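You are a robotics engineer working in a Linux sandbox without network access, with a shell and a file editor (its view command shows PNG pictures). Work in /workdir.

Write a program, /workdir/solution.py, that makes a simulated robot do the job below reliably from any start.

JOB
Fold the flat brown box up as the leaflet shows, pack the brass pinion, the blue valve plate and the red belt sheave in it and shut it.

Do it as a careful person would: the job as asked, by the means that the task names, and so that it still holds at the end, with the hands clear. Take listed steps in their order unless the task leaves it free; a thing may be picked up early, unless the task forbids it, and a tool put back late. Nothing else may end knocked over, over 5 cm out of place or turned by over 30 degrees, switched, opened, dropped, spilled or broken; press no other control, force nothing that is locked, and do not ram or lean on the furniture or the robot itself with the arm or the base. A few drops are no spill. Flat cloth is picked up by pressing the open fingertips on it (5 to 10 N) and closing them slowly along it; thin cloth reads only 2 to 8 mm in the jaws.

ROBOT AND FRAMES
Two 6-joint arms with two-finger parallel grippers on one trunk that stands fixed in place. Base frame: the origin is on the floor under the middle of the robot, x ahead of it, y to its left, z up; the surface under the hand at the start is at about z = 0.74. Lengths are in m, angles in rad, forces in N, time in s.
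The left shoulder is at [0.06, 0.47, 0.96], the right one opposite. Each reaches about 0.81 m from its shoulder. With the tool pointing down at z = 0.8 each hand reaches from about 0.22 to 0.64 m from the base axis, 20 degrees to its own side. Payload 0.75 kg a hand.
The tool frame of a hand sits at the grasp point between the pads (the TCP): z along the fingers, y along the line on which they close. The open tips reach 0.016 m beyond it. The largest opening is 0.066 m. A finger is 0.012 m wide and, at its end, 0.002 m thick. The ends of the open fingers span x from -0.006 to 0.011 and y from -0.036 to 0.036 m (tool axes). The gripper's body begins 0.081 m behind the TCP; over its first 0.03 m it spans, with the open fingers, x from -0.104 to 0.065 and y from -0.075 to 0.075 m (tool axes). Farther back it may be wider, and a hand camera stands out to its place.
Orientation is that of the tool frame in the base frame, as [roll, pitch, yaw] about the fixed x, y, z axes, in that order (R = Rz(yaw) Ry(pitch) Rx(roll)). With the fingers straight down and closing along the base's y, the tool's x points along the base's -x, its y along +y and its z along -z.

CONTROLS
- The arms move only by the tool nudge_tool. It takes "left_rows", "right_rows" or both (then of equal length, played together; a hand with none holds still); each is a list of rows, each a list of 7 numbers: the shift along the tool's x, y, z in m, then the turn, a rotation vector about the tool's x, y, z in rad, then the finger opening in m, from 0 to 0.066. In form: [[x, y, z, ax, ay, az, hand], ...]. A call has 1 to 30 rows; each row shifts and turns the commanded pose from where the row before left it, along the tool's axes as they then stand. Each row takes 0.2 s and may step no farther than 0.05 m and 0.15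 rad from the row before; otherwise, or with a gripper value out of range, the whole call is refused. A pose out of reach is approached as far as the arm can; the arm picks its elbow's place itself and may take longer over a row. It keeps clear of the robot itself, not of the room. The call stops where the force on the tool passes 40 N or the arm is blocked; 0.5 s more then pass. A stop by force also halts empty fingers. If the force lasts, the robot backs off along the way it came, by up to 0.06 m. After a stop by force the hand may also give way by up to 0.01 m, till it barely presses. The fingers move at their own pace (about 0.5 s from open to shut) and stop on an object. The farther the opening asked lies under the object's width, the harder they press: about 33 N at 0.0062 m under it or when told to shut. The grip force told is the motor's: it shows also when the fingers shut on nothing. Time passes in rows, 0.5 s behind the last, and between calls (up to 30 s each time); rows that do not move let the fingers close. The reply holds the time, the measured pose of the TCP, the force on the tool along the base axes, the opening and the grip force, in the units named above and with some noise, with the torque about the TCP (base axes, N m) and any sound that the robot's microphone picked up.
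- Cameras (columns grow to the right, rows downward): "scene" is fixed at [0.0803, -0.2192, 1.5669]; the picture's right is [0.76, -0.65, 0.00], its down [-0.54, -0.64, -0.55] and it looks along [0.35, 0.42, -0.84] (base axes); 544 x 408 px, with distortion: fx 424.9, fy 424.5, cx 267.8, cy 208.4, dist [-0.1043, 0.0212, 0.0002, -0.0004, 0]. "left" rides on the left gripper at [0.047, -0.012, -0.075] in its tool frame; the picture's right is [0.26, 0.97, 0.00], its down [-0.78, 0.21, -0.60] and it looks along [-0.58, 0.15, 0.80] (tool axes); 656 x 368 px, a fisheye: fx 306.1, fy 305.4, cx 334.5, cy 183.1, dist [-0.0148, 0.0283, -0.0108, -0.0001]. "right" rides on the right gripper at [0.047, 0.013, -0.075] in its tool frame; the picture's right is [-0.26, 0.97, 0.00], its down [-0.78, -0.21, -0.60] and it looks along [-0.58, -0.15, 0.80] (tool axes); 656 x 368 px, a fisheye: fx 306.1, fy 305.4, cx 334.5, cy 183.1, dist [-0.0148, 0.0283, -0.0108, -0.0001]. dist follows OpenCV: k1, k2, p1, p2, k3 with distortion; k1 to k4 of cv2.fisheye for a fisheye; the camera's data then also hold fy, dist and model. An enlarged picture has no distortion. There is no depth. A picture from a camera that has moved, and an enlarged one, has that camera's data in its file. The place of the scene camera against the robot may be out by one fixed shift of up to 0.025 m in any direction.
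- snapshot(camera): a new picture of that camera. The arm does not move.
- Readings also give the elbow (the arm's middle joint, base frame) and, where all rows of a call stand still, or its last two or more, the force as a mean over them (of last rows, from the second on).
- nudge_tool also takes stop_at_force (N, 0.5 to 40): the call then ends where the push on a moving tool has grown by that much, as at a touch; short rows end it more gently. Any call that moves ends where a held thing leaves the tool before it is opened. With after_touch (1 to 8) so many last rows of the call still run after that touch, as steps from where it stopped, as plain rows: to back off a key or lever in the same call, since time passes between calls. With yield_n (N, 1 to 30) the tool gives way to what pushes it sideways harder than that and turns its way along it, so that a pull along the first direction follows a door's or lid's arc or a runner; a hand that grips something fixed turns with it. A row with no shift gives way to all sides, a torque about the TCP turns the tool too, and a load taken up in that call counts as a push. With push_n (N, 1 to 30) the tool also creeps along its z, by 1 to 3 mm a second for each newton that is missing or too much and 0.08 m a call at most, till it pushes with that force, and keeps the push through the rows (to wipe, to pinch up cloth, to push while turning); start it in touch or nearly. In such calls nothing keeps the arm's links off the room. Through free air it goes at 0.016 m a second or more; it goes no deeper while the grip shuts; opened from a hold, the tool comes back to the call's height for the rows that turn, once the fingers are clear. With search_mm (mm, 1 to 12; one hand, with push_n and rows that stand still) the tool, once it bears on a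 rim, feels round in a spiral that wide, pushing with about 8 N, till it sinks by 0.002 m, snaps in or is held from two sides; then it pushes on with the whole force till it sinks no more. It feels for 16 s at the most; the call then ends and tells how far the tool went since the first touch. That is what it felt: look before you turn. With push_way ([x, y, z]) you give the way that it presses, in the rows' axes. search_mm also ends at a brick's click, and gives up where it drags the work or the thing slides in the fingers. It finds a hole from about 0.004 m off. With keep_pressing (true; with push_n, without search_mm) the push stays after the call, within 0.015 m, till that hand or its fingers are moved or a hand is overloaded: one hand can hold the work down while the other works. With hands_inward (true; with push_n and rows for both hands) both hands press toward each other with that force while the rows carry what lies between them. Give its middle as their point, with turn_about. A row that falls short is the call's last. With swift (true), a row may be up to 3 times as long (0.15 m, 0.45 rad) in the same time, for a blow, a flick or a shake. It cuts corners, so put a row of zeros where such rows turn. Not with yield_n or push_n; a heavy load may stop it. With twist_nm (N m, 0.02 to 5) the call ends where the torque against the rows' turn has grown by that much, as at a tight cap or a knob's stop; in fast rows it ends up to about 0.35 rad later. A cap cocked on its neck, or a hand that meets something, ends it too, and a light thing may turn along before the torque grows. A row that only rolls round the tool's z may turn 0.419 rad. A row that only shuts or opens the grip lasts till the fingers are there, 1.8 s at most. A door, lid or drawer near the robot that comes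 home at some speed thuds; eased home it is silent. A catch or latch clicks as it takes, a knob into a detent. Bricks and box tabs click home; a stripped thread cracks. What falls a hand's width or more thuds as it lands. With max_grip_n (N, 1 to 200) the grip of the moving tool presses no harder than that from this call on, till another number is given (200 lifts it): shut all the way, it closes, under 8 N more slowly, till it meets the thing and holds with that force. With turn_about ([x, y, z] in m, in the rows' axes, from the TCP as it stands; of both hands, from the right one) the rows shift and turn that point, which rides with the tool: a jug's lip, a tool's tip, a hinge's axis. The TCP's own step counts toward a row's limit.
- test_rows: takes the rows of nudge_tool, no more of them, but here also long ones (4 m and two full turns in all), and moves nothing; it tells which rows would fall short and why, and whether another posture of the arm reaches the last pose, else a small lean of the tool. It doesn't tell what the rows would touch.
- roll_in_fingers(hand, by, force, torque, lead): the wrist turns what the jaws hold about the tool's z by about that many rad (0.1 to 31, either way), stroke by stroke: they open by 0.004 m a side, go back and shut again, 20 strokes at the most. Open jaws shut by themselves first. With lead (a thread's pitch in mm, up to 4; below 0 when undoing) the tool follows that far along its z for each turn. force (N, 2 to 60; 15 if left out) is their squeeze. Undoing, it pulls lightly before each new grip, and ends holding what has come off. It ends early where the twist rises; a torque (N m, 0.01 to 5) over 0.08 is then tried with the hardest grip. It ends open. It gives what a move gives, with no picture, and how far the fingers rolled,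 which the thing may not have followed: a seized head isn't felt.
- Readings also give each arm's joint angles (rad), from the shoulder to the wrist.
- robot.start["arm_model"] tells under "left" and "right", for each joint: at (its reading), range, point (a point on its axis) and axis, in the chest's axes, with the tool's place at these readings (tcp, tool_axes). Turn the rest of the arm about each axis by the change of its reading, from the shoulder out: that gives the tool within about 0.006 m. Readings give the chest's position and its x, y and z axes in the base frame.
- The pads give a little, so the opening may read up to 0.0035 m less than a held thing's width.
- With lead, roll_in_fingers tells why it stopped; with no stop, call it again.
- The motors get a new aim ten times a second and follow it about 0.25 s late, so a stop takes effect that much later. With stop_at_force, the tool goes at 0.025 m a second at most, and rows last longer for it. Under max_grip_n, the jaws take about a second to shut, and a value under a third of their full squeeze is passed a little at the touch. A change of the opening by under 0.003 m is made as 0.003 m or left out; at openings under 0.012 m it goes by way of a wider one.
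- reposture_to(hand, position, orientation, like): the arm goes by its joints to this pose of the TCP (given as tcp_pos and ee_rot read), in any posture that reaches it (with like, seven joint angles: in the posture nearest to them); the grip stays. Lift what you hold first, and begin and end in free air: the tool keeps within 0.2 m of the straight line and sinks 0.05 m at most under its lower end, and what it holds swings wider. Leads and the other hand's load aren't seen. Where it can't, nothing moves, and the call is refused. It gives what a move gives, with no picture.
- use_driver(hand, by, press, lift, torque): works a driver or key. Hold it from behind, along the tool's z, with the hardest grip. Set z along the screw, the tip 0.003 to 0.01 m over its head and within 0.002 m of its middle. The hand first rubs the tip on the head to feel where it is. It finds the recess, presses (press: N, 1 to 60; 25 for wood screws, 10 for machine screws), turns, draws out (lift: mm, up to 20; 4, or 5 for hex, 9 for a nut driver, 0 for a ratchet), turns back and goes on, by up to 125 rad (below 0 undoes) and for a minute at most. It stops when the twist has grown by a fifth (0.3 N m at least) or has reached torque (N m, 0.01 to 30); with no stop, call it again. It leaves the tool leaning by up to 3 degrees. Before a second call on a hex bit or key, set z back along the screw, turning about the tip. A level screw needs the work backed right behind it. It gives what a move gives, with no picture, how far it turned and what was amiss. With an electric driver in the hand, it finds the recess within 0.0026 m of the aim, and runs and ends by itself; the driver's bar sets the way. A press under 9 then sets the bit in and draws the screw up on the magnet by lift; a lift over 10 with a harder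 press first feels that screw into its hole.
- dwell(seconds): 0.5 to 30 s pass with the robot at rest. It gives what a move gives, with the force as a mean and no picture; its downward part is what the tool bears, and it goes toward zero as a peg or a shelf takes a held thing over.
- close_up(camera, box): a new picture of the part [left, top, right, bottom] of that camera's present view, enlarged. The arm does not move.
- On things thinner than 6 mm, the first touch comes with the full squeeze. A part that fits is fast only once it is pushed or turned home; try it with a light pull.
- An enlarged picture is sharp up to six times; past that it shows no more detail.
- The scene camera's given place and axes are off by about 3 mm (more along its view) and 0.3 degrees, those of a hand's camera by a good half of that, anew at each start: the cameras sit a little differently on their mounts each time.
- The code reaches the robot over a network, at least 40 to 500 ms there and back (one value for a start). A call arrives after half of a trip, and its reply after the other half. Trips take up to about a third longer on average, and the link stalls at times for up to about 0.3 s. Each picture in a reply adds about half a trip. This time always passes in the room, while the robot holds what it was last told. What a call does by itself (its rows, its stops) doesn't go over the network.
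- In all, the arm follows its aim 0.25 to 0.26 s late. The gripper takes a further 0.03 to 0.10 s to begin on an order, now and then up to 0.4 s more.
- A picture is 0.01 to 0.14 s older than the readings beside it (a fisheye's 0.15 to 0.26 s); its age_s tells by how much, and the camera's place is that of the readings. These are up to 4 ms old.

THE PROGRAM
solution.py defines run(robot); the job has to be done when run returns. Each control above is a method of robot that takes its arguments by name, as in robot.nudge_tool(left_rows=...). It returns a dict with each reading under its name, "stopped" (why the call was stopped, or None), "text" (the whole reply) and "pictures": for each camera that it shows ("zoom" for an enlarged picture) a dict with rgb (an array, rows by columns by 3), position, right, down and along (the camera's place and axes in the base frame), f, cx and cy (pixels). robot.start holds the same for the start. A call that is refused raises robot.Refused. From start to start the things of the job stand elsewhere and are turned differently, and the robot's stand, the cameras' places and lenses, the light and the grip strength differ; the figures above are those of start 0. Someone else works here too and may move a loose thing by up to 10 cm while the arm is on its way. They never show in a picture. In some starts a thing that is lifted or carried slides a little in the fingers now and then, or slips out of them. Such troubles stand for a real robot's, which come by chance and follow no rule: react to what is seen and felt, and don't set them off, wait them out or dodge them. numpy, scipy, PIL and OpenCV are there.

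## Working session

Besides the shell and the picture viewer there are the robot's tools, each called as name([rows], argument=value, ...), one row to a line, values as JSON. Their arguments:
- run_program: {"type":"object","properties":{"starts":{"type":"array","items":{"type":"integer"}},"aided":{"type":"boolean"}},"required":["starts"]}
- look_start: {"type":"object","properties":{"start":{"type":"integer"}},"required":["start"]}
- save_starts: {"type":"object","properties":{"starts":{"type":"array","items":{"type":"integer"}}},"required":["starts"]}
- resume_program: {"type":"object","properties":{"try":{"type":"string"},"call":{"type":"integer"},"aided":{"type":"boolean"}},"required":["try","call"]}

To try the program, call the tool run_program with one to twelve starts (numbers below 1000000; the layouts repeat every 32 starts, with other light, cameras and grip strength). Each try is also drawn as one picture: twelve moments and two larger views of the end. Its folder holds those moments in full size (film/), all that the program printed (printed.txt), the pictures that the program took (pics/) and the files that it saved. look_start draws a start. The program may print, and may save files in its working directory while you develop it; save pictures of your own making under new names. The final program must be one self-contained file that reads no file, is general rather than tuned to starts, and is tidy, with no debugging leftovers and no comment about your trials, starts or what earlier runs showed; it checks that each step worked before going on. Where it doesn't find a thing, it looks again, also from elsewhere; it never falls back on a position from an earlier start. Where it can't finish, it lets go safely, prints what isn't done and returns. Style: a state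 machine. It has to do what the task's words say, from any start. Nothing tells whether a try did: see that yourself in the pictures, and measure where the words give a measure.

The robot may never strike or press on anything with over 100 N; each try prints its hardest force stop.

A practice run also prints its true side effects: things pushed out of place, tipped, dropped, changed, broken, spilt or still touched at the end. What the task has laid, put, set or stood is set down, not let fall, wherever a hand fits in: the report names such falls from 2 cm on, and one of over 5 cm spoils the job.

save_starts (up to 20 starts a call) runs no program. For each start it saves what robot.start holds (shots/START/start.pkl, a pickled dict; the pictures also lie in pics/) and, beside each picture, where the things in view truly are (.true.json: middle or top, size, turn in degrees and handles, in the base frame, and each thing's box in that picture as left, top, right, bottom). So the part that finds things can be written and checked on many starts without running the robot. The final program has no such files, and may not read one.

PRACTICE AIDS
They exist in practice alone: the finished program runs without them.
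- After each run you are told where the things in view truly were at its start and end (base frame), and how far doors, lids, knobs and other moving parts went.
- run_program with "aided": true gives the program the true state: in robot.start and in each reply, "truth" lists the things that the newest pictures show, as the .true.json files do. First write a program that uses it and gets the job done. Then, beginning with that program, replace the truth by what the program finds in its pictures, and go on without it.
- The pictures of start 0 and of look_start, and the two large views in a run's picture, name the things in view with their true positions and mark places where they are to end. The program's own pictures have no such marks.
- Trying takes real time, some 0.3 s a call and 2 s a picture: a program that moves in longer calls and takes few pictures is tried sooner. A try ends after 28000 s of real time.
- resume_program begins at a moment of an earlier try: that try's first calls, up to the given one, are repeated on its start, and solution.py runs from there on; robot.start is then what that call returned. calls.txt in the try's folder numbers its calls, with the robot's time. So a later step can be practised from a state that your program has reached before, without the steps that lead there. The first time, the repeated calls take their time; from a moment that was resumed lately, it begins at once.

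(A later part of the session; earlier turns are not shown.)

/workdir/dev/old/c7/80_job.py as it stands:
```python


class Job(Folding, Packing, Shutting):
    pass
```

```bash
cd /workdir; wc -l dev/[1-8]*.py; cat dev/50_job.py
```

```text
   60 dev/10_math.py
  131 dev/20_box.py
  216 dev/30_arm.py
  305 dev/40_sight.py
   65 dev/45_parts.py
  523 dev/50_job.py
  185 dev/60_pack.py
  224 dev/70_lid.py
   97 dev/80_job.py
 1806 total


# The job

DOWN = np.diag([-1.0, 1.0, -1.0])
SAFE = TABLE + 0.08
KEPT = 0.645  # the share of a further bend that a crease keeps
SIDES = {1: "far", -1: "near"}
FRONT = ("front wall", "wall top", "inner wall")
FRONT_SHAPES = [dict(zip(FRONT, angles)) for angles in (
    (0, 0, 0), (1, 16, 1), (20, 20, 5), (45, 20, 5), (48, 45, 15), (50, 50, 42), (90, 88, 91))]
EAR_LEANS = {("far", "back"): (-5, -24, 180), ("near", "back"): (2, -20, 180),
             ("far", "front"): (3, 32, 0), ("near", "front"): (0, 22, 0)}


def sweep(crease, low, high):
    """Guesses at one crease."""
    return [{crease: angle} for angle in np.arange(low, high + 1, 3.0)]


def finger_corners(axes, outward, opening, depth):
    """The corners of the finger on the outward side, from its tip up to that height over the tool's point."""
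    side, corners = np.sign(axes[:, 1] @ outward), []
    for a in (1, -1):
        for thickness, flare in ((0.0, 0.087), (0.0015, 0.42)):
            end, edge = axes @ [0.0055 * a, side * (opening / 2 + thickness), 0], axes @ [0.36 * a, side * flare, -1]
            corners += [end, end + edge * (depth - end[2]) / edge[2]]
    return np.array(corners)


class Hands:
    """Looking, travelling and the ways of handling card that all steps share."""

    def __init__(self, robot):
        self.robot, self.arms = robot, Arms(robot)
        self.left, self.right = self.arms.both
        self.tracker = Tracker(self.arms)
        self.scene = View(robot.start["pictures"]["scene"], "scene")
        self.parts = parts()

    @property
    def box(self):
        return self.tracker.box

    def view(self, arm=None):
        camera = arm.name if arm else "scene"
        view = View(self.robot.snapshot(camera=camera)["pictures"][camera], camera, arm)
        view.correct(self.tracker.mount[camera])
        return view

    def overview(self, middle, size):
        """An enlarged picture of the scene camera round a point."""
        whole = self.scene
        whole.correct(self.tracker.mount["scene"])
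        limits = np.array(whole.rgb.shape[1::-1]) - 1
        half = size * whole.picture["f"] / np.linalg.norm(middle - whole.eye) * np.array([4 / 3, 1])
        half = np.minimum(half, limits / 2)
        centre = np.clip(whole.project(middle), half, limits - half)
        frame = [int(x) for x in (*(centre - half), *(centre + half))]
        view = View(self.robot.close_up(camera="scene", box=frame)["pictures"]["zoom"], "scene")
        view.correct(self.tracker.mount["scene"])
        return view

    def look(self, mm=3.0, degrees=2.0, folds=(), calibrating=False):
        """Finds the box anew with all cameras. Folds holds lists of guesses at the creases that may have moved."""
        self.arms.play()
        tracker, angles = self.tracker, self.box.angle
        views = [self.overview(self.box.at(0, 50, 20), 0.22 + mm / 300), self.view(self.left), self.view(self.right)]
        for guesses in folds:
            tracker.expect({crease: angles[crease] for crease in guesses[0]}, 6)
        self.misfit = tracker.misfit(views)  #dev
        lost = not calibrating and (mm > 15 or tracker.misfit(views) > 0.12)
        if lost:
            tracker.relocate(views, folds[0] if folds else [])
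        for _ in range(2):
            before = self.box.origin.copy()
            tracker.loosen(mm, degrees)
            for guesses in folds:
                apart = [sum(abs(guess[crease] - angles[crease]) for crease in guess) for guess in guesses]
                tracker.expect(guesses[np.argmax(tracker.scan(views, guesses) - apart)], 6)
            self.fits = [tracker.update(view, calibrating) for view in views]
            if not folds or (not lost and np.linalg.norm(self.box.origin - before) < 0.004):
                break
        return views

    def tool(self, toward_u, toward_v, closing):
        """Tool axes that lean by so many degrees from straight down; closing is a heading on the box."""
        along = self.box.way(np.tan(np.radians(toward_u)), np.tan(np.radians(toward_v)), -1)
        return tool_axes(along, self.box.way(cos(closing), sin(closing), 0))

    @staticmethod
    def upright(arm, point, roll):
        """Tool axes that lean away from the shoulder no more than it takes to reach the point."""
        heading = np.arctan2(*(point - arm.shoulder)[1::-1])
        for lean in np.arange(0, 50, 0.5):
            axes = rz(heading) @ ry(-np.radians(lean)) @ DOWN @ rz(np.radians(roll))
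            if np.linalg.norm(point - (HAND + TIP[2]) * axes[:, 2] - arm.shoulder) < 0.555:
                break
        return axes

    @staticmethod
    def rise(arm, height=SAFE):
        if arm.last.force.any():
            arm.line(force=np.zeros(3), rows=2)
        tip = arm.target[0]
        if tip[2] < height:
            arm.line([tip[0], tip[1], height], pace=0.025)

    def hover(self, arm, tip, axes, opening, height=SAFE):
        """Travels to a place over this one."""
        self.rise(arm, height)
        arm.swing(np.array([tip[0], tip[1], max(height, tip[2])]), axes, opening)

    @staticmethod
    def land(arm, tip, force):
        """Comes down until the lowest corner of the fingertips bears on the point's level."""
        tip = tip + UP * 0.0055 * abs(arm.target[1][2, 0])
        if arm.target[0][2] > tip[2] + 0.02:
            arm.line(tip + 0.02 * UP, pace=0.025)
        arm.line(tip, pace=0.007)
        arm.line(force=-force * UP, rows=2 + int(force / 10))

    def pin(self, arm, u, v, axes, force=25.0, w=3):
        """Holds the card down with the shut fingertips."""
        self.hover(arm, self.box.at(u, v, w), axes, 0.0)
        self.arms.level()
        self.land(arm, self.box.at(u, v, w - 1), force)

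    def drag(self, goal, *arms):
        """Slides the box under the hands that pin it."""
        box = self.box
        spots = [box.local(arm.target[0]) for arm in arms]
        rows = 2 + int(max(np.linalg.norm(goal.at(*spot) - box.at(*spot)) for spot in spots) / 0.012)
        for arm, spot in zip(arms, spots):
            arm.line(force=arm.last.force + 0.35 * abs(arm.last.force[2]) * unit(goal.at(*spot) - box.at(*spot) + 1e-9))
        turn = wrap(goal.yaw - box.yaw)
        for share in np.arange(1, rows + 1) / rows:
            between = Box(*(box.origin + (goal.origin - box.origin) * share)[:2], box.yaw + turn * share)
            for arm, spot in zip(arms, spots):
                tip = between.at(*spot)
                arm.line(tip, self.upright(arm, tip, -90 * arm.side) if len(arms) > 1 else None, pace=0.03)
        for arm in arms:
            arm.wait(1)
            arm.line(force=arm.last.force * UP)
        self.arms.play()
        box.axes = goal.axes
        box.origin = box.origin + np.mean([arm.pose[0] - box.at(*spot) for arm, spot in zip(arms, spots)], 0) * (1, 1, 0)

    def shift(self, arm, x, y):
        """Slides the box there under the one hand that pins it."""
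        if np.linalg.norm(self.box.origin[:2] - (x, y)) > 0.012:
            self.drag(Box(x, y, self.box.yaw), arm)

    def check_hold(self, arm, folds=()):
        """Looks whether the fingertips have kept their place on the card."""
        self.arms.play()
        spot = self.box.local(arm.pose[0])
        views = self.look(8, 3, folds)
        if np.linalg.norm((self.box.local(arm.pose[0]) - spot)[:2]) > 20:
            raise Trouble("the fingertips have slid on the card")
        return views

    def line_up(self, x, y):
        """Slides and turns the box under both hands until it lies there, square to the robot."""
        goal = Box(x, y, -0.02)
        for _ in range(5):
            if np.linalg.norm(self.box.origin - goal.origin) < 0.02 and abs(self.box.yaw) < 0.06:
                return
            back = 190 if self.box.at(0, 190, 0)[0] > 0.29 else 70
            front = -150 if self.box.angle["front wall"] + self.box.angle["wall top"] < 10 else -30
            points = {self.left: self.box.at(0, back, 2), self.right: self.box.at(0, front, 2)}
            arms = [arm for arm in points if np.linalg.norm(points[arm] - arm.shoulder) < 0.72]
            if not arms:
                break
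            for arm in arms:
                self.hover(arm, points[arm], self.upright(arm, points[arm], -90 * arm.side), 0.0)
            self.arms.level()
            for arm in arms:
                self.land(arm, points[arm], 18)
            before = self.box.origin.copy()
            self.look()
            if np.linalg.norm(self.box.origin - before) < 0.02:
                self.drag(goal if len(arms) > 1 else Box(x, y, self.box.yaw), *arms)
            for arm in arms:
                self.rise(arm)
            self.look(20, 5)
        raise Trouble("the box does not slide into place")

    def straighten(self):
        if abs(self.box.yaw) > 0.16:
            self.line_up(0.39, 0.06)

    def stand_by(self, *arms):
        """Takes hands off the work and to their own side."""
        for arm in arms:
            with suppress(OutOfReach):
                self.rise(arm, TABLE + 0.12)
            point = np.array([0.38, 0.06 + 0.28 * arm.side, TABLE + 0.2])
            arm.swing(point, rz(-arm.side * 1.5) @ DOWN, OPEN)


class Flap:
    """A panel whose neighbour lies flat, and the finger that works on it from outside."""

    def __init__(self, box, name, along, width, axes, opening):
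        _, pivot, axis, _ = PANELS[name]
        self.name, self.width, self.axes, self.opening = name, width / 1000, axes, opening
        self.crease = box.at(*(np.array(pivot) + along * np.abs(axis)), 1.5)
        self.out = box.way(axis[1] * -1, axis[0], 0)
        self.finger = axes[:, 1] * np.sign(axes[:, 1] @ self.out) * opening / 2

    def spoke(self, degrees):
        return self.out * cos(degrees) + UP * sin(degrees)

    def tip(self, degrees, radius, under=HALF):
        """Where the tool is when its outer finger is at the panel's outer face."""
        return self.crease + radius * self.spoke(degrees) - under * self.spoke(degrees + 90) - self.finger


class Card(Hands):
    """Raising and bending panels."""

    def raise_edge(self, arm, holder, flap, push, top):
        """Lifts a flat panel's edge by friction."""
        start = flap.tip(0, flap.width + 0.006)
        self.land(arm, start, 4)
        drop = arm.target[0] - start
        self.arms.level()
        holder.line(force=holder.last.force + 0.65 * push * flap.out, rows=4)
        arm.line(flap.tip(0, flap.width) + drop, force=-push * flap.out - 5 * UP, rows=4)
        arm.wait(1)
        self.probe('pushed')  #dev
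        arm.line(force=-push * flap.out, rows=2)
        for degrees in np.linspace(0, top, 2 + int(np.radians(top) * flap.width / 0.0025))[1:]:
            lift = min(1, degrees / 16) * 0.25 / flap.width * flap.spoke(degrees + 90)
            press = push * np.interp(degrees, (26, 38), (1, 0.8)) * flap.spoke(0.85 * degrees)
            arm.line(flap.tip(degrees, flap.width) + drop, force=lift - press)
        arm.wait(1)
        self.probe('lifted')  #dev

    def let_down(self, arm, holder, flap):
        """Draws the finger back from a raised edge."""
        self.arms.level()
        holder.line(force=holder.last.force * UP, rows=2)
        arm.line(force=np.zeros(3), rows=2)
        tip = arm.target[0]
        reach = (flap.tip(0, flap.width + 0.012) - tip) @ flap.out
        arm.line(tip + reach * flap.out + 0.008 * UP, pace=0.015)

    def bend(self, arm, flap, peak, moment):
        """Gets behind a raised panel, bends it that far and waits for the crease to set."""
        now, radius = self.box.angle[flap.name], flap.width - 0.011
        drop = UP * 0.0055 * abs(flap.axes[2, 0])
        under = UP * np.clip(flap.width * sin(now), 0.003, 0.009)
        outside = flap.tip(now, flap.width) + drop - under + (0.010 + 0.01 * (now > 45)) * flap.out
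        arm.line(outside + under + 0.02 * UP, flap.axes, flap.opening, pace=0.025)
        arm.line(outside, pace=0.012)
        arm.line(flap.tip(now, flap.width) + drop - under, force=-6 * flap.out * (now < 30), rows=3)
        for degrees in np.arange(now + 6, 61, 6):
            push = 0.7 * moment / flap.width * flap.spoke(degrees + 90) - 5 * cos(1.5 * degrees) * flap.spoke(degrees)
            arm.line(flap.tip(degrees, flap.width) + drop - under, force=push)
        self.probe('60')  #dev
        for degrees in np.linspace(max(now, 66), peak, int(peak / 6) - 9):
            push = np.interp(degrees, (66, 160), (0.6, 1)) * moment / radius * flap.spoke(degrees + 90)
            arm.line(flap.tip(degrees, radius) + drop * np.interp(degrees, (90, 130), (0, 1)), force=push)
        for _ in range(4):
            arm.wait(2)
            self.arms.play()
            short = -arm.miss @ flap.spoke(peak + 90)
            self.probe(f'short {short*1000:.1f}')  #dev
            if short < 0.001:
                arm.line(force=arm.last.force * (0.8 if short < 0 else 1))
                break
            arm.line(force=arm.last.force + min(3, 0.3 + 500 * short) * flap.spoke(peak + 90), rows=2)
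        arm.wait(16)
        self.probe('peak')  #dev
        arm.line(force=np.zeros(3), rows=3)
        arm.line(arm.target[0] * (1, 1, 0) + (flap.crease[2] + flap.width + 0.012) * UP + 0.012 * flap.out, pace=0.008)
        self.rise(arm)

    def fold_up(self, name, width, lifting, bending, least, goal, moment):
        """The left hand folds a panel until it stays up. Lifting and bending tell where and how the hand does each."""
        arm, holder = self.left, self.right
        peak = (goal + 10) / KEPT

        def flap(along, lean, opening):
            return Flap(self.box, name, along, width, self.tool(*lean), opening)

        for _ in range(8):
            if self.box.angle[name] >= least:
                return
            if self.box.angle[name] < 7:
                arm.line(flap(*lifting).tip(0, width / 1000 + 0.009) + 0.02 * UP, flap(*lifting).axes, OPEN, pace=0.025)
                self.raise_edge(arm, holder, flap(*lifting), 14, 35)
                self.let_down(arm, holder, flap(*lifting))
                self.box.angle[name] = 16
                self.look(folds=[sweep(name, 0, 60)])
                continue
            self.bend(arm, flap(*bending), peak, moment)
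            ears = [ear for ear in CREASES if PANELS[ear][0] == name]
            self.box.angle.update({name: goal, **dict.fromkeys(ears, -20)})
            self.look(folds=[sweep(name, 0, 120)] + [sweep(ear, -60, 30) for ear in ears])
            if self.box.angle[name] > goal - 25:
                peak = min(172, peak + (goal - self.box.angle[name]) / KEPT)
        raise Trouble(f"the {name} does not stay up")


class Folding(Card):
    """From the blank to the tray."""

    def fold_side(self, sign):
        lean = (-11 * sign, -22 if sign > 0 else -12, 180 + 10 * sign)
        self.straighten()
        if sign < 0:
            self.hover(self.left, self.box.at(0, 110, 0), self.tool(*lean), OPEN)
        self.pin(self.right, -40 if sign > 0 else 30, -20, self.tool(6, 32, 0))
        self.shift(self.right, 0.385 if sign > 0 else 0.425, 0.085)
        self.hover(self.left, self.box.at(112 * sign, 5, 0), self.tool(*lean), OPEN)
        self.check_hold(self.right)
        self.fold_up(SIDES[sign] + " side", 45, (5, lean, OPEN), (50, lean, OPEN), 83, 88, 0.24)

    def fold_ear(self, arm, name, axes, peak):
        """Sweeps one fingertip round the corner with the ear before it; low at first, or the side would tip in."""
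        side, (_, v), _, outline = PANELS[name]
        u, opening = PANELS[side][1][0], 0.036
        radius = (max(abs(corner[1] - v) for corner in outline) - 15) / 1000

        def place(degrees, clear=0.0):
            along = self.box.way(-np.sign(u) * sin(degrees), np.sign(v) * cos(degrees), 0)
            inward = self.box.way(-np.sign(u) * cos(degrees), -np.sign(v) * sin(degrees), 0)
            height = np.interp(degrees, (60, 110), (13, 26))
            corners = finger_corners(axes, self.box.way(u, 0, 0), opening, (42 - height) / 1000)
            tip = self.box.at(u, v, height) + (radius - corners[::2].mean(0) @ along) * along
            return tip - (max(corners @ inward) + HALF + clear) * inward, inward

        first = min(self.box.angle[name], 0) - 8
        self.hover(arm, place(first, 0.005)[0], axes, opening)
        arm.line(place(first, 0.005)[0], pace=0.015)
        for degrees in np.linspace(first, peak, 20):
            tip, inward = place(degrees)
            arm.line(tip, force=np.interp(degrees, (first, first + 30, 150), (0, 1.5, 2.5)) * inward)
            if 'far front' in name and degrees > 35: self.probe(f'e {degrees:.0f}')  #dev
        arm.wait(12)
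        self.probe('ear')  #dev
        for degrees in np.linspace(peak - 15, 70, 4):
            arm.line(place(degrees)[0], force=np.zeros(3))
        self.tracker.expect({name: 90, side: self.box.angle[side] - 4}, 5)

    def fold_ears(self, end):
        arm, holder = (self.left, self.right) if end == "back" else (self.right, self.left)
        ears = [f"{side} {end} ear" for side in ("near", "far")]

        def step_back():
            self.hover(arm, self.box.at(0, 130 * arm.side, 0), self.tool(*EAR_LEANS["near", end]), 0.036)

        self.straighten()
        step_back()
        if end == "back":
            self.pin(holder, 0, -35, self.tool(0, 32, 0))
            self.shift(holder, 0.40, 0.08)
        else:
            self.pin(holder, 0, 35, self.tool(0, -30, 180))
            self.shift(holder, 0.385, 0.015)
        for _ in range(6):
            step_back()
            self.check_hold(holder, [sweep(ear, -45, 90) for ear in ears])
            out = [ear for ear in ears if self.box.angle[ear] < 30]
            self.tracker.expect({ear: 90 for ear in ears if ear not in out}, 2)
            if not out:
                return
            side = out[0].split()[0]
            self.fold_ear(arm, out[0], self.tool(*EAR_LEANS[side, end]), 170 if side == "far" else 162)
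        raise Trouble(f"the {end} ears do not turn in")

    def square_side(self, arm, sign):
        """Pushes a side upright until its ears stand on the base."""
        axes, out, opening = self.tool(*EAR_LEANS[SIDES[sign], "front"]), self.box.way(sign, 0, 0), 0.036
        finger = axes[:, 1] * np.sign(axes[:, 1] @ out) * opening / 2
        outside, against = (self.box.at(sign * u, -40, 38) - finger for u in (109, 93))
        self.hover(arm, outside, axes, opening)
        arm.line(outside, pace=0.015)
        arm.line(against, force=-3 * out, rows=4)
        arm.wait(3)
        self.probe('square')  #dev
        arm.line((outside + against) / 2, force=np.zeros(3), rows=2)
        self.rise(arm)
        self.tracker.expect({SIDES[sign] + " side": 89}, 3)

    def front_spot(self, wall, top, inner, radius):
        """Where a point of the inner wall's outer face is at these angles: mm inside the wall's crease and over it."""
        folded = self.box.copy({"front wall": wall, "wall top": top, "inner wall": inner})
        return folded.local(folded.on("inner wall", 0, -128.2 - radius, -1.5))[1:] + (76.5, -1.5)

    def kink_front(self, arm, holder):
        """Lifts the inner wall's edge and pushes it on, so that the wall top takes a set."""
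        flap = Flap(self.box, "front wall", 0, 96, arm.target[1], OPEN)
        self.raise_edge(arm, holder, flap, 14, 12)
        for angles in np.linspace((3, 12, 11), (1, 40, 14), 10)[1:]:
            a, b = self.front_spot(*angles, 44.3)
            arm.line(self.box.at(0, a - 76.5, b + 0.5) - flap.finger, force=-13 * flap.spoke(angles.sum() - 20))
        arm.wait(3)
        self.probe('kinked')  #dev
        self.let_down(arm, holder, flap)
        self.tracker.expect(FRONT_SHAPES[1], 3)

    def at_front(self, arm, a, b, elevation, gap, push, shut=False, **how):
        """Moves the front fingertip a mm inside the front wall's crease and b mm over it."""
        centre = self.box.at(0, a - 76.5 - gap / 2 * sin(elevation), b + 1.5 - gap / 2 * cos(elevation))
        arm.line(centre, self.tool(0, 90 - elevation, 90), 0.0 if shut else gap / 1000, self.box.way(0, *push), **how)

    def raise_front(self, arm):
        """The front finger gets under the inner wall's edge and raises the wall against the ears."""
        go, now = partial(self.at_front, arm), np.array([self.box.angle[crease] for crease in FRONT])

        def behind(angles):
            edge, face = (self.front_spot(*angles, r) for r in (44.3, np.interp(sum(angles), (90, 120), (29, 22))))
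            share = np.interp(sum(angles), (70, 100), (0, 1))
            return np.maximum((1 - share) * (edge + (1, -16)) + share * face, (-100, 3))

        a, b = behind(now)
        go(a - 15, b + 30, 58, 0, (0, 0))
        go(a - 11, b, 58, 0, (0, 0))
        go(a, b, 58, 0, (4, 0), rows=3)
        self.probe('under')  #dev
        for more in np.r_[2:9:2, np.arange(88 - now[0], 9, -5)[::-1]]:
            angles = now + (more, min(14, 1.4 * more), min(7, 0.7 * more))
            tilt = max(70, sum(angles))
            go(*behind(angles), 58, np.interp(angles[0], (45, 88), (0, 66)), 4.5 * np.array([sin(tilt), cos(tilt)]))

    def raise_curled(self, arm):
        """The rear finger raises a wall that has sprung back, while the front finger keeps over the inner wall."""
        def go(wall, a, b, push):
            slope = np.interp(wall, (48, 88), (35, 58))
            tip = a - 24 * cos(wall) + 66 * sin(slope), b + 24 * sin(wall) + 66 * cos(slope)
            self.at_front(arm, *tip, slope, 66, (push, 0))

        first = self.box.angle["front wall"]
        go(first, -60, 40, 0)
        go(first, -45, 0, 0)
        arm.wait(1)
        for share in np.linspace(0, 1, 10):
            go(first + share * (90 - first), -1.5, 0, 8 * share)
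            self.probe('c')  #dev

    def roll_over(self, arm):
        """The front finger rolls the inner wall over the ears; the rear finger keeps the front wall upright."""
        for turn in np.arange(145, self.box.angle["wall top"] + self.box.angle["inner wall"] + 23, -6.5)[::-1]:
            top = min(92, turn - 12)
            spot = self.front_spot(90, top, turn - top, np.interp(turn, (105, 140), (22, 29)))
            elevation, rear = np.interp(turn, (80, 150), (58, 87)), np.interp(turn, (85, 100, 130), (-30, -12, -1.5))
            push = np.interp(turn, (35, 55, 120, 180), (6, 10, 10, 8)) * np.array([max(0, cos(turn)), -max(0.3, sin(turn))])
            self.at_front(arm, *spot, elevation, min(66, (spot[0] - rear) / sin(elevation)), push)
            if len(arm.steps) > 2: self.probe(f'ro {turn:.0f}')  #dev
        self.probe('rolled')  #dev

    def seat_tabs(self, arm):
        """Pinches the double wall and rocks it, which lifts the tabs over the base and into their slots."""
        for _ in range(3):
            self.at_front(arm, 22.5, 9, 91, 24, (0, -2), rows=4)
            self.at_front(arm, 12, 9, 90, 14, (0, 0), shut=True, rows=5)
            self.at_front(arm, 9, 11, 79, 11, (0, 1), shut=True, rows=5)
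            arm.wait(1)
            self.at_front(arm, 8.5, 9, 88, 10, (0, -3), shut=True, rows=4)
            self.arms.play()
            self.probe('seated')  #dev
            if arm.opening < 0.011:
                break
        thin = 0.006 < arm.opening < 0.011
        for _ in range(3 * thin):
            self.at_front(arm, 8.5, 9, 84, 10, (0, 0), shut=True, rows=3)
            self.at_front(arm, 8.5, 8, 97, 10, (0, -18), shut=True, rows=5)
            arm.wait(1)
            arm.line(force=np.zeros(3), rows=2)
            self.at_front(arm, 11.5, 9, 94, 16, (0, 0), rows=2)
            self.at_front(arm, 11.5, 9, 84, 16, (0, 0), rows=2)
            self.arms.play()
            self.probe('pushed')  #dev
            if self.arms.clicks:
                break
        arm.line(opening=0.03 if thin else OPEN, force=np.zeros(3), rows=3)
        self.rise(arm, SAFE + 0.04)

    def lift_front(self, arm, holder):
        """Brings the inner wall's edge high enough for a finger to get under it."""
        lean = (8, 16, 80)
        self.hover(arm, self.box.at(0, -150, 100), self.tool(*lean), OPEN)
        self.look()
        for _ in range(5):
            if self.box.on("inner wall", 0, -172.5)[2] > TABLE + 0.009:
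                return
            arm.line(self.box.at(0, -150, 30), self.tool(*lean))
            self.kink_front(arm, holder)
            self.look(folds=[sweep("wall top", 0, 60)])
        raise Trouble("the front wall's edge does not come up")

    def fold_front(self):
        arm, holder = self.right, self.left
        self.straighten()
        self.hover(arm, self.box.at(0, -130, 110), self.tool(*EAR_LEANS["near", "front"]), 0.036)
        self.pin(holder, 0, 38, self.tool(0, -30, 180))
        self.shift(holder, 0.385, 0.055)
        self.check_hold(holder)
        if self.box.angle["front wall"] < 30:
            for sign in SIDES:
                self.square_side(arm, sign)
            self.lift_front(arm, holder)
        if self.box.angle["inner wall"] < 70:
            self.arms.clicks = 0
            (self.raise_front if self.box.angle["front wall"] < 30 else self.raise_curled)(arm)
            self.probe('upright')  #dev
            self.roll_over(arm)
        if not self.arms.clicks:
            self.seat_tabs(arm)
        self.look(folds=[FRONT_SHAPES[3:]])
        if self.box.angle["inner wall"] < 70:
            raise Trouble("the front wall has sprung back")
        self.tracker.expect(FRONT_SHAPES[-1], 1)
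        self.pin(arm, 0, -71, self.tool(10, -2, 0), 20, 49)
        self.rise(arm)
        self.arms.play()
        self.probe('pressed')  #dev
        if not self.arms.clicks:
            raise Trouble("the front wall's tabs did not click home")
```

```bash
cd /workdir; cat dev/80_job.py; cat dev/harness.py; cat dev/final; cat dev/mk
```

```text
class State(Enum):
    FIND = "find the box"
    CLEAR = "put the parts aside"
    PLACE = "slide the box into reach"
    FAR_SIDE = "fold up the far side"
    NEAR_SIDE = "fold up the near side"
    BACK_EARS = "turn in the back ears"
    FRONT_EARS = "turn in the front ears"
    FRONT_WALL = "roll the front wall over the ears"
    BACK_WALL = "raise the back wall"
    PACK = "pack the three parts"
    FAR_WING = "fold the lid's far wing"
    NEAR_WING = "fold the lid's near wing"
    FLAP = "fold the lid's flap"
    SHUT = "shut the lid"
    DONE = "done"


ORDER = list(State)
TRIES = 4
# The creases that a state may leave anywhere when it is broken off
LOOSE = {State.FAR_SIDE: [sweep("far side", 0, 120)],
         State.NEAR_SIDE: [sweep("near side", 0, 120)],
         State.FRONT_WALL: [FRONT_SHAPES],
         State.BACK_WALL: [LID_SHAPES],
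         State.PACK: [LID_SHAPES],
         State.FAR_WING: [LID_SHAPES, sweep("far wing", 0, 120)],
         State.NEAR_WING: [LID_SHAPES, sweep("near wing", 0, 120)],
         State.FLAP: [LID_SHAPES, sweep("flap", 0, 90)],
         State.SHUT: [LID_SHAPES, sweep("flap", 30, 90)]}


class Job(Folding, Packing, Shutting):
    """The state machine. A step that has checked its work leads to the next state; one in trouble is done again."""

    def find_box(self):
        """Finds the blank, then learns the errors of the arms by looking at it from several postures."""
        box, area = self.tracker.search([self.scene], 180, np.inf)
        self.note('area', area)  #dev
        if area < 0.046:
            self.stand_by(self.left, self.right)
            self.arms.play()
            box, area = self.tracker.search([self.view(arm) for arm in (None, *self.arms.both)], 180, np.inf)
        if area < 0.029:
            raise Trouble("the box is not to be seen")
        self.tracker.box = box
        self.tracker.loosen(30, 4)
        for lean, spin, height in ((0, 0, 0.20), (40, -80, 0.10), (15, 80, 0.12), (45, 20, 0.09)):
            for arm in self.arms.both:
                axes = rz(-arm.side * (1.0 + lean / 80)) @ ry(-np.radians(lean)) @ DOWN @ rz(np.radians(spin))
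                arm.swing(np.array([0.38, 0.08 + 0.14 * arm.side, TABLE + height]), axes)
            self.look(0, 0, calibrating=True)

    def step(self, state):
        return {State.FIND: self.find_box,
                State.CLEAR: self.clear_ground,
                State.PLACE: partial(self.line_up, 0.385, 0.09),
                State.FAR_SIDE: partial(self.fold_side, 1),
                State.NEAR_SIDE: partial(self.fold_side, -1),
                State.BACK_EARS: partial(self.fold_ears, "back"),
                State.FRONT_EARS: partial(self.fold_ears, "front"),
                State.FRONT_WALL: self.fold_front,
                State.BACK_WALL: self.raise_back,
                State.PACK: self.pack_all,
                State.FAR_WING: partial(self.fold_wing, 1),
                State.NEAR_WING: partial(self.fold_wing, -1),
                State.FLAP: self.fold_flap,
                State.SHUT: self.shut_lid}[state]

    def let_go(self, folds):
        """Takes both hands off the work and looks at it afresh."""
        for _ in range(3):
            with suppress(Trouble, self.robot.Refused):
                for arm in self.arms.both:
                    arm.steps = []
                    arm.line(opening=arm.opening + 0.014 * (arm.opening > 0.002), force=np.zeros(3), rows=4)
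                self.stand_by(self.left, self.right)
                self.look(20, 5, folds)
                return

    def run(self, state=State.FIND):
        troubles = Counter()
        while state is not State.DONE and troubles[state] < TRIES:
            self.entered(state)  #dev
            try:
                self.step(state)()
                state = ORDER[ORDER.index(state) + 1]
            except (Trouble, self.robot.Refused) as trouble:
                print(f"Trying to {state.value}: {trouble}")
                troubles[state] += 1
                self.let_go(LOOSE.get(state, ()))
                if isinstance(trouble, Undone) and troubles[state] < TRIES:
                    state = trouble.state
        left = [later.value for later in ORDER[ORDER.index(state):-1]]
        print("Not done: " + ", ".join(left) if left else "The box is folded, packed and shut.")


class Counted:
    angles={}; seen={}; things={}
    def __init__(s, robot, n=0): s._r=robot; s.start=robot.start; s.Refused=robot.Refused; s.n=n
    def __getattr__(s,k):
        f=getattr(s._r,k)
        def g(**kw):
            s.n+=1; r=f(**kw); s.angles.update(true_angles(r)); s.things.update(truth(r))
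            if 'flat brown box' in truth(r): s.seen['truth']=r['truth']
            if 'clock' in r: s.seen['clock']=r['clock']
            if r.get('heard'): log('   HEARD',s.n,r['heard'])
            return r
        return g
import builtins, time as _time
VERBOSE=False; STOP=None; _t0=_time.time()
def log(*a):
    with open('log.txt','a') as f: builtins.print(*a,file=f)
    if VERBOSE: builtins.print(*a)
def print(*a,**k):
    with open('log.txt','a') as f: builtins.print('!!',*a,file=f)
    builtins.print(*[str(x)[:170] for x in a])
class Stop(BaseException): pass
def save(job,name):
    job.arms.play()
    r=job.robot; rep=job.arms.reply; job.arms.reply={k:v for k,v in rep.items() if k!='pictures'}
    def flat(o): return {k:v for k,v in o.__dict__.items() if k not in ('robot','arms','left','right','both','tracker','box','scene','parts','views')}
    pickle.dump(dict(n=r.n,parts=[(p.place,p.yaw) for p in job.parts],scene={k:v for k,v in job.scene.picture.items() if k!='rgb'},job=flat(job),arms=flat(job.arms),tracker=flat(job.tracker),box=flat(job.box),angles=dict(r.angles),left={**flat(job.left),'done':tuple(job.left.done)},right={**flat(job.right),'done':tuple(job.right.done)}),open(f'state_{r.n}_{name}.pkl','wb'))
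    log(f'## call {r.n} {name} real {_time.time()-_t0:.0f}')
def entered(job,state):
    save(job,state.name)
    if state.name==STOP: raise Stop
Hands.entered=entered; Hands.note=lambda s,*a: log('  ',*a)
def begin(robot,state=None):
    C=Counted(robot)
    if state:
        import base64; S=pickle.loads(base64.b64decode(state)); C.n=S['n']; C.angles.update(S.get('angles',{}))
        C.start={**S['arms']['reply'],'pictures':{'scene':{**S['scene'],'rgb':np.zeros((408,544,3),np.uint8)}}}
    job=Job(C); JOB[:]=[job]
    if state:
        for k,o in dict(job=job,arms=job.arms,left=job.left,right=job.right,tracker=job.tracker,box=job.box).items(): o.__dict__.update(S[k])
        for a in job.arms.both: a.done=Step(*a.done)
        for p,x in zip(job.parts,S.get('parts',[])): p.place,p.yaw=x
    return job
def whole(robot,first='FIND'):
    j=begin(robot,STATE)
    try: j.run(State[first])
    except Stop: pass
    print(' '.join(f"{SHORT[c]}={j.robot.angles.get(c,0):.0f}" for c in CREASES),f'real {_time.time()-_t0:.0f}')
    return j
def rep(job,tag,*arms):
    log('  ',tag,tdiff(job.arms.reply),*[f"| {a.name[0]} {np.round(job.box.local(a.pose[0])).astype(int)} e{np.round(job.box.axes.T@(a.pose[0]-a.target[0])*1000).astype(int)} F{np.round(job.box.axes.T@a.force).astype(int)} g{a.opening*1000:.1f}".replace('  ',' ').replace('[ ','[') for a in arms])
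def zoom(job,name,size=0.13,at=(0,0,20)):
    im=job.overview(job.box.at(*at),size).picture['rgb']; cv2.imwrite(f'z_{job.robot.n:03d}_{name}.png',np.asarray(im)[...,::-1])
def err(job):
    r=job.robot.seen; B=truth(r).get('flat brown box'); b=job.box
    s=f"t={r.get('clock',0):.0f} "
    if B: s+=f"d{np.round((b.origin[:2]-B['centre'][:2])*1000).astype(int)}{np.degrees(b.yaw)-B['yaw']:.0f} @{B['centre'][:2]}{B['yaw']:.0f}"+(f" TILT{B['tilt']}" if B['tilt'] else '')
    else: s+=f"est@{np.round(b.origin[:2],3)}{np.degrees(b.yaw):.0f}"
    for c,a in b.angle.items():
        t=job.robot.angles.get(c,0); was=job.said.get(c,(0,0))
        if abs(a-was[1])>=2 or abs(t-was[0])>=2: s+=f" {SHORT[c]}={t:.0f}/{a:.0f}"+(f"({job.tracker.doubt(c):.0f})" if job.tracker.doubt(c)>2.5 else ''); job.said[c]=t,a
    return s
_look=Hands.look
def look(self,*a,**k):
    n=self.robot.n; views=_look(self,*a,**k)
    ims=[draw(self.tracker,v) for v in views]; ims=[cv2.resize(i,(int(i.shape[1]*400/i.shape[0]),400),interpolation=cv2.INTER_AREA) for i in ims]
    cv2.imwrite(f'd_{self.robot.n:03d}.jpg',np.hstack(ims)[...,::-1])
    if not isinstance(next(iter(self.__dict__.setdefault('said',{}).values()),()),tuple): self.said={}
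    log(f'look {self.robot.n}',self.fits,f'm{self.misfit:.2f}',err(self)); return views
Hands.look=look
def probe(self,tag):
    if PROBE is True or str(tag).split()[0] in PROBE or not any(a.steps for a in self.arms.both):
        self.arms.play(); rep(self,tag,*([a for a in self.arms.both if a.done.force[2]>-14 and a.target[0][2]<TABLE+0.19] or self.arms.both))
        if str(tag).split()[0] in ZOOM and not str(tag).split()[-1].isdigit():
            zoom(self,str(tag).replace(' ','_'),0.16,(0,0,60))
            for a in self.arms.both: cv2.imwrite(f'z_{self.robot.n:03d}_{a.name}.png',np.asarray(self.view(a).picture['rgb'])[...,::-1])
Hands.probe=probe; PROBE=[]; ZOOM=[]
_told={}
def tdiff(r):
    B=truth(r).get('flat brown box',{}); now={SHORT[c]:round(a) for c,a in true_angles(r).items()}
    now={k:v for k,v in now.items() if abs(_told.get(k,0)-v)>=2}
    if B and (B['tilt'] or np.hypot(*np.subtract(B['centre'][:2],_told.get('xy',(0,0))))>0.0025): now['@']=f"{B['centre'][:2]}{B['yaw']:.0f}"+(f"T{B['tilt']}" if B['tilt'] else ''); _told['xy']=B['centre'][:2]
    _told.update(now); return ' '.join(f'{k}={v}' for k,v in now.items())
def halted(self,moving,stop): log('   HALT',stop[:40],[(a.name,np.round(a.force).tolist(),round(a.opening*1000,1)) for a in self.both])
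Arms.halted=halted
def found(self,part,near,far):
    T=self.robot.things.get(part.name)
    def f(x): return f"{x[0]:.2f}"+('' if x[1] is None or x[0]<0.5 else f"{np.round((x[1][:2]-T['centre'][:2])*1000).astype(int)}"+('' if part.round else f"{(np.degrees(x[2])-T['yaw']+90)%180-90:.0f}") if T else f"{np.round(x[1][:2],3)}")
    self.__dict__.setdefault('ftxt',[]).append(f"{part.paint} {T['centre'][:2] if T else ''} {f(near)} {f(far)}")
    if part is self.parts[-1]: log('  seen',self.robot.n,' | '.join(self.__dict__.pop('ftxt')))
Hands.found=found
EVERY=False
_take=Arms.take
def take(self,reply):
    _take(self,reply)
    if EVERY: rep(JOB[0],f'call {self.robot.n}',*self.both)
Arms.take=take; JOB=[]
#!/bin/bash
cd /workdir; (cat dev/[1-8]*.py | grep -v '#dev$' | sed 's/self.fits = \[tracker.update(view, calibrating) for view in views\]/for view in views:\n                tracker.update(view, calibrating)/'; printf '\n\ndef run(robot):\n    Job(robot).run()\n') > solution.py; python3 -m py_compile solution.py; wc -l solution.py; python3 -m pyflakes solution.py 2>&1 | head
#!/bin/bash
# dev/mk [state.pkl] < experiment
cd /workdir; (cat dev/[1-8]*.py dev/dbg.py dev/harness.py; if [ -n "$1" ]; then echo "STATE='$(base64 -w0 $1)'"; else echo STATE=None; fi; cat -) > solution.py; python3 -m py_compile solution.py
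```

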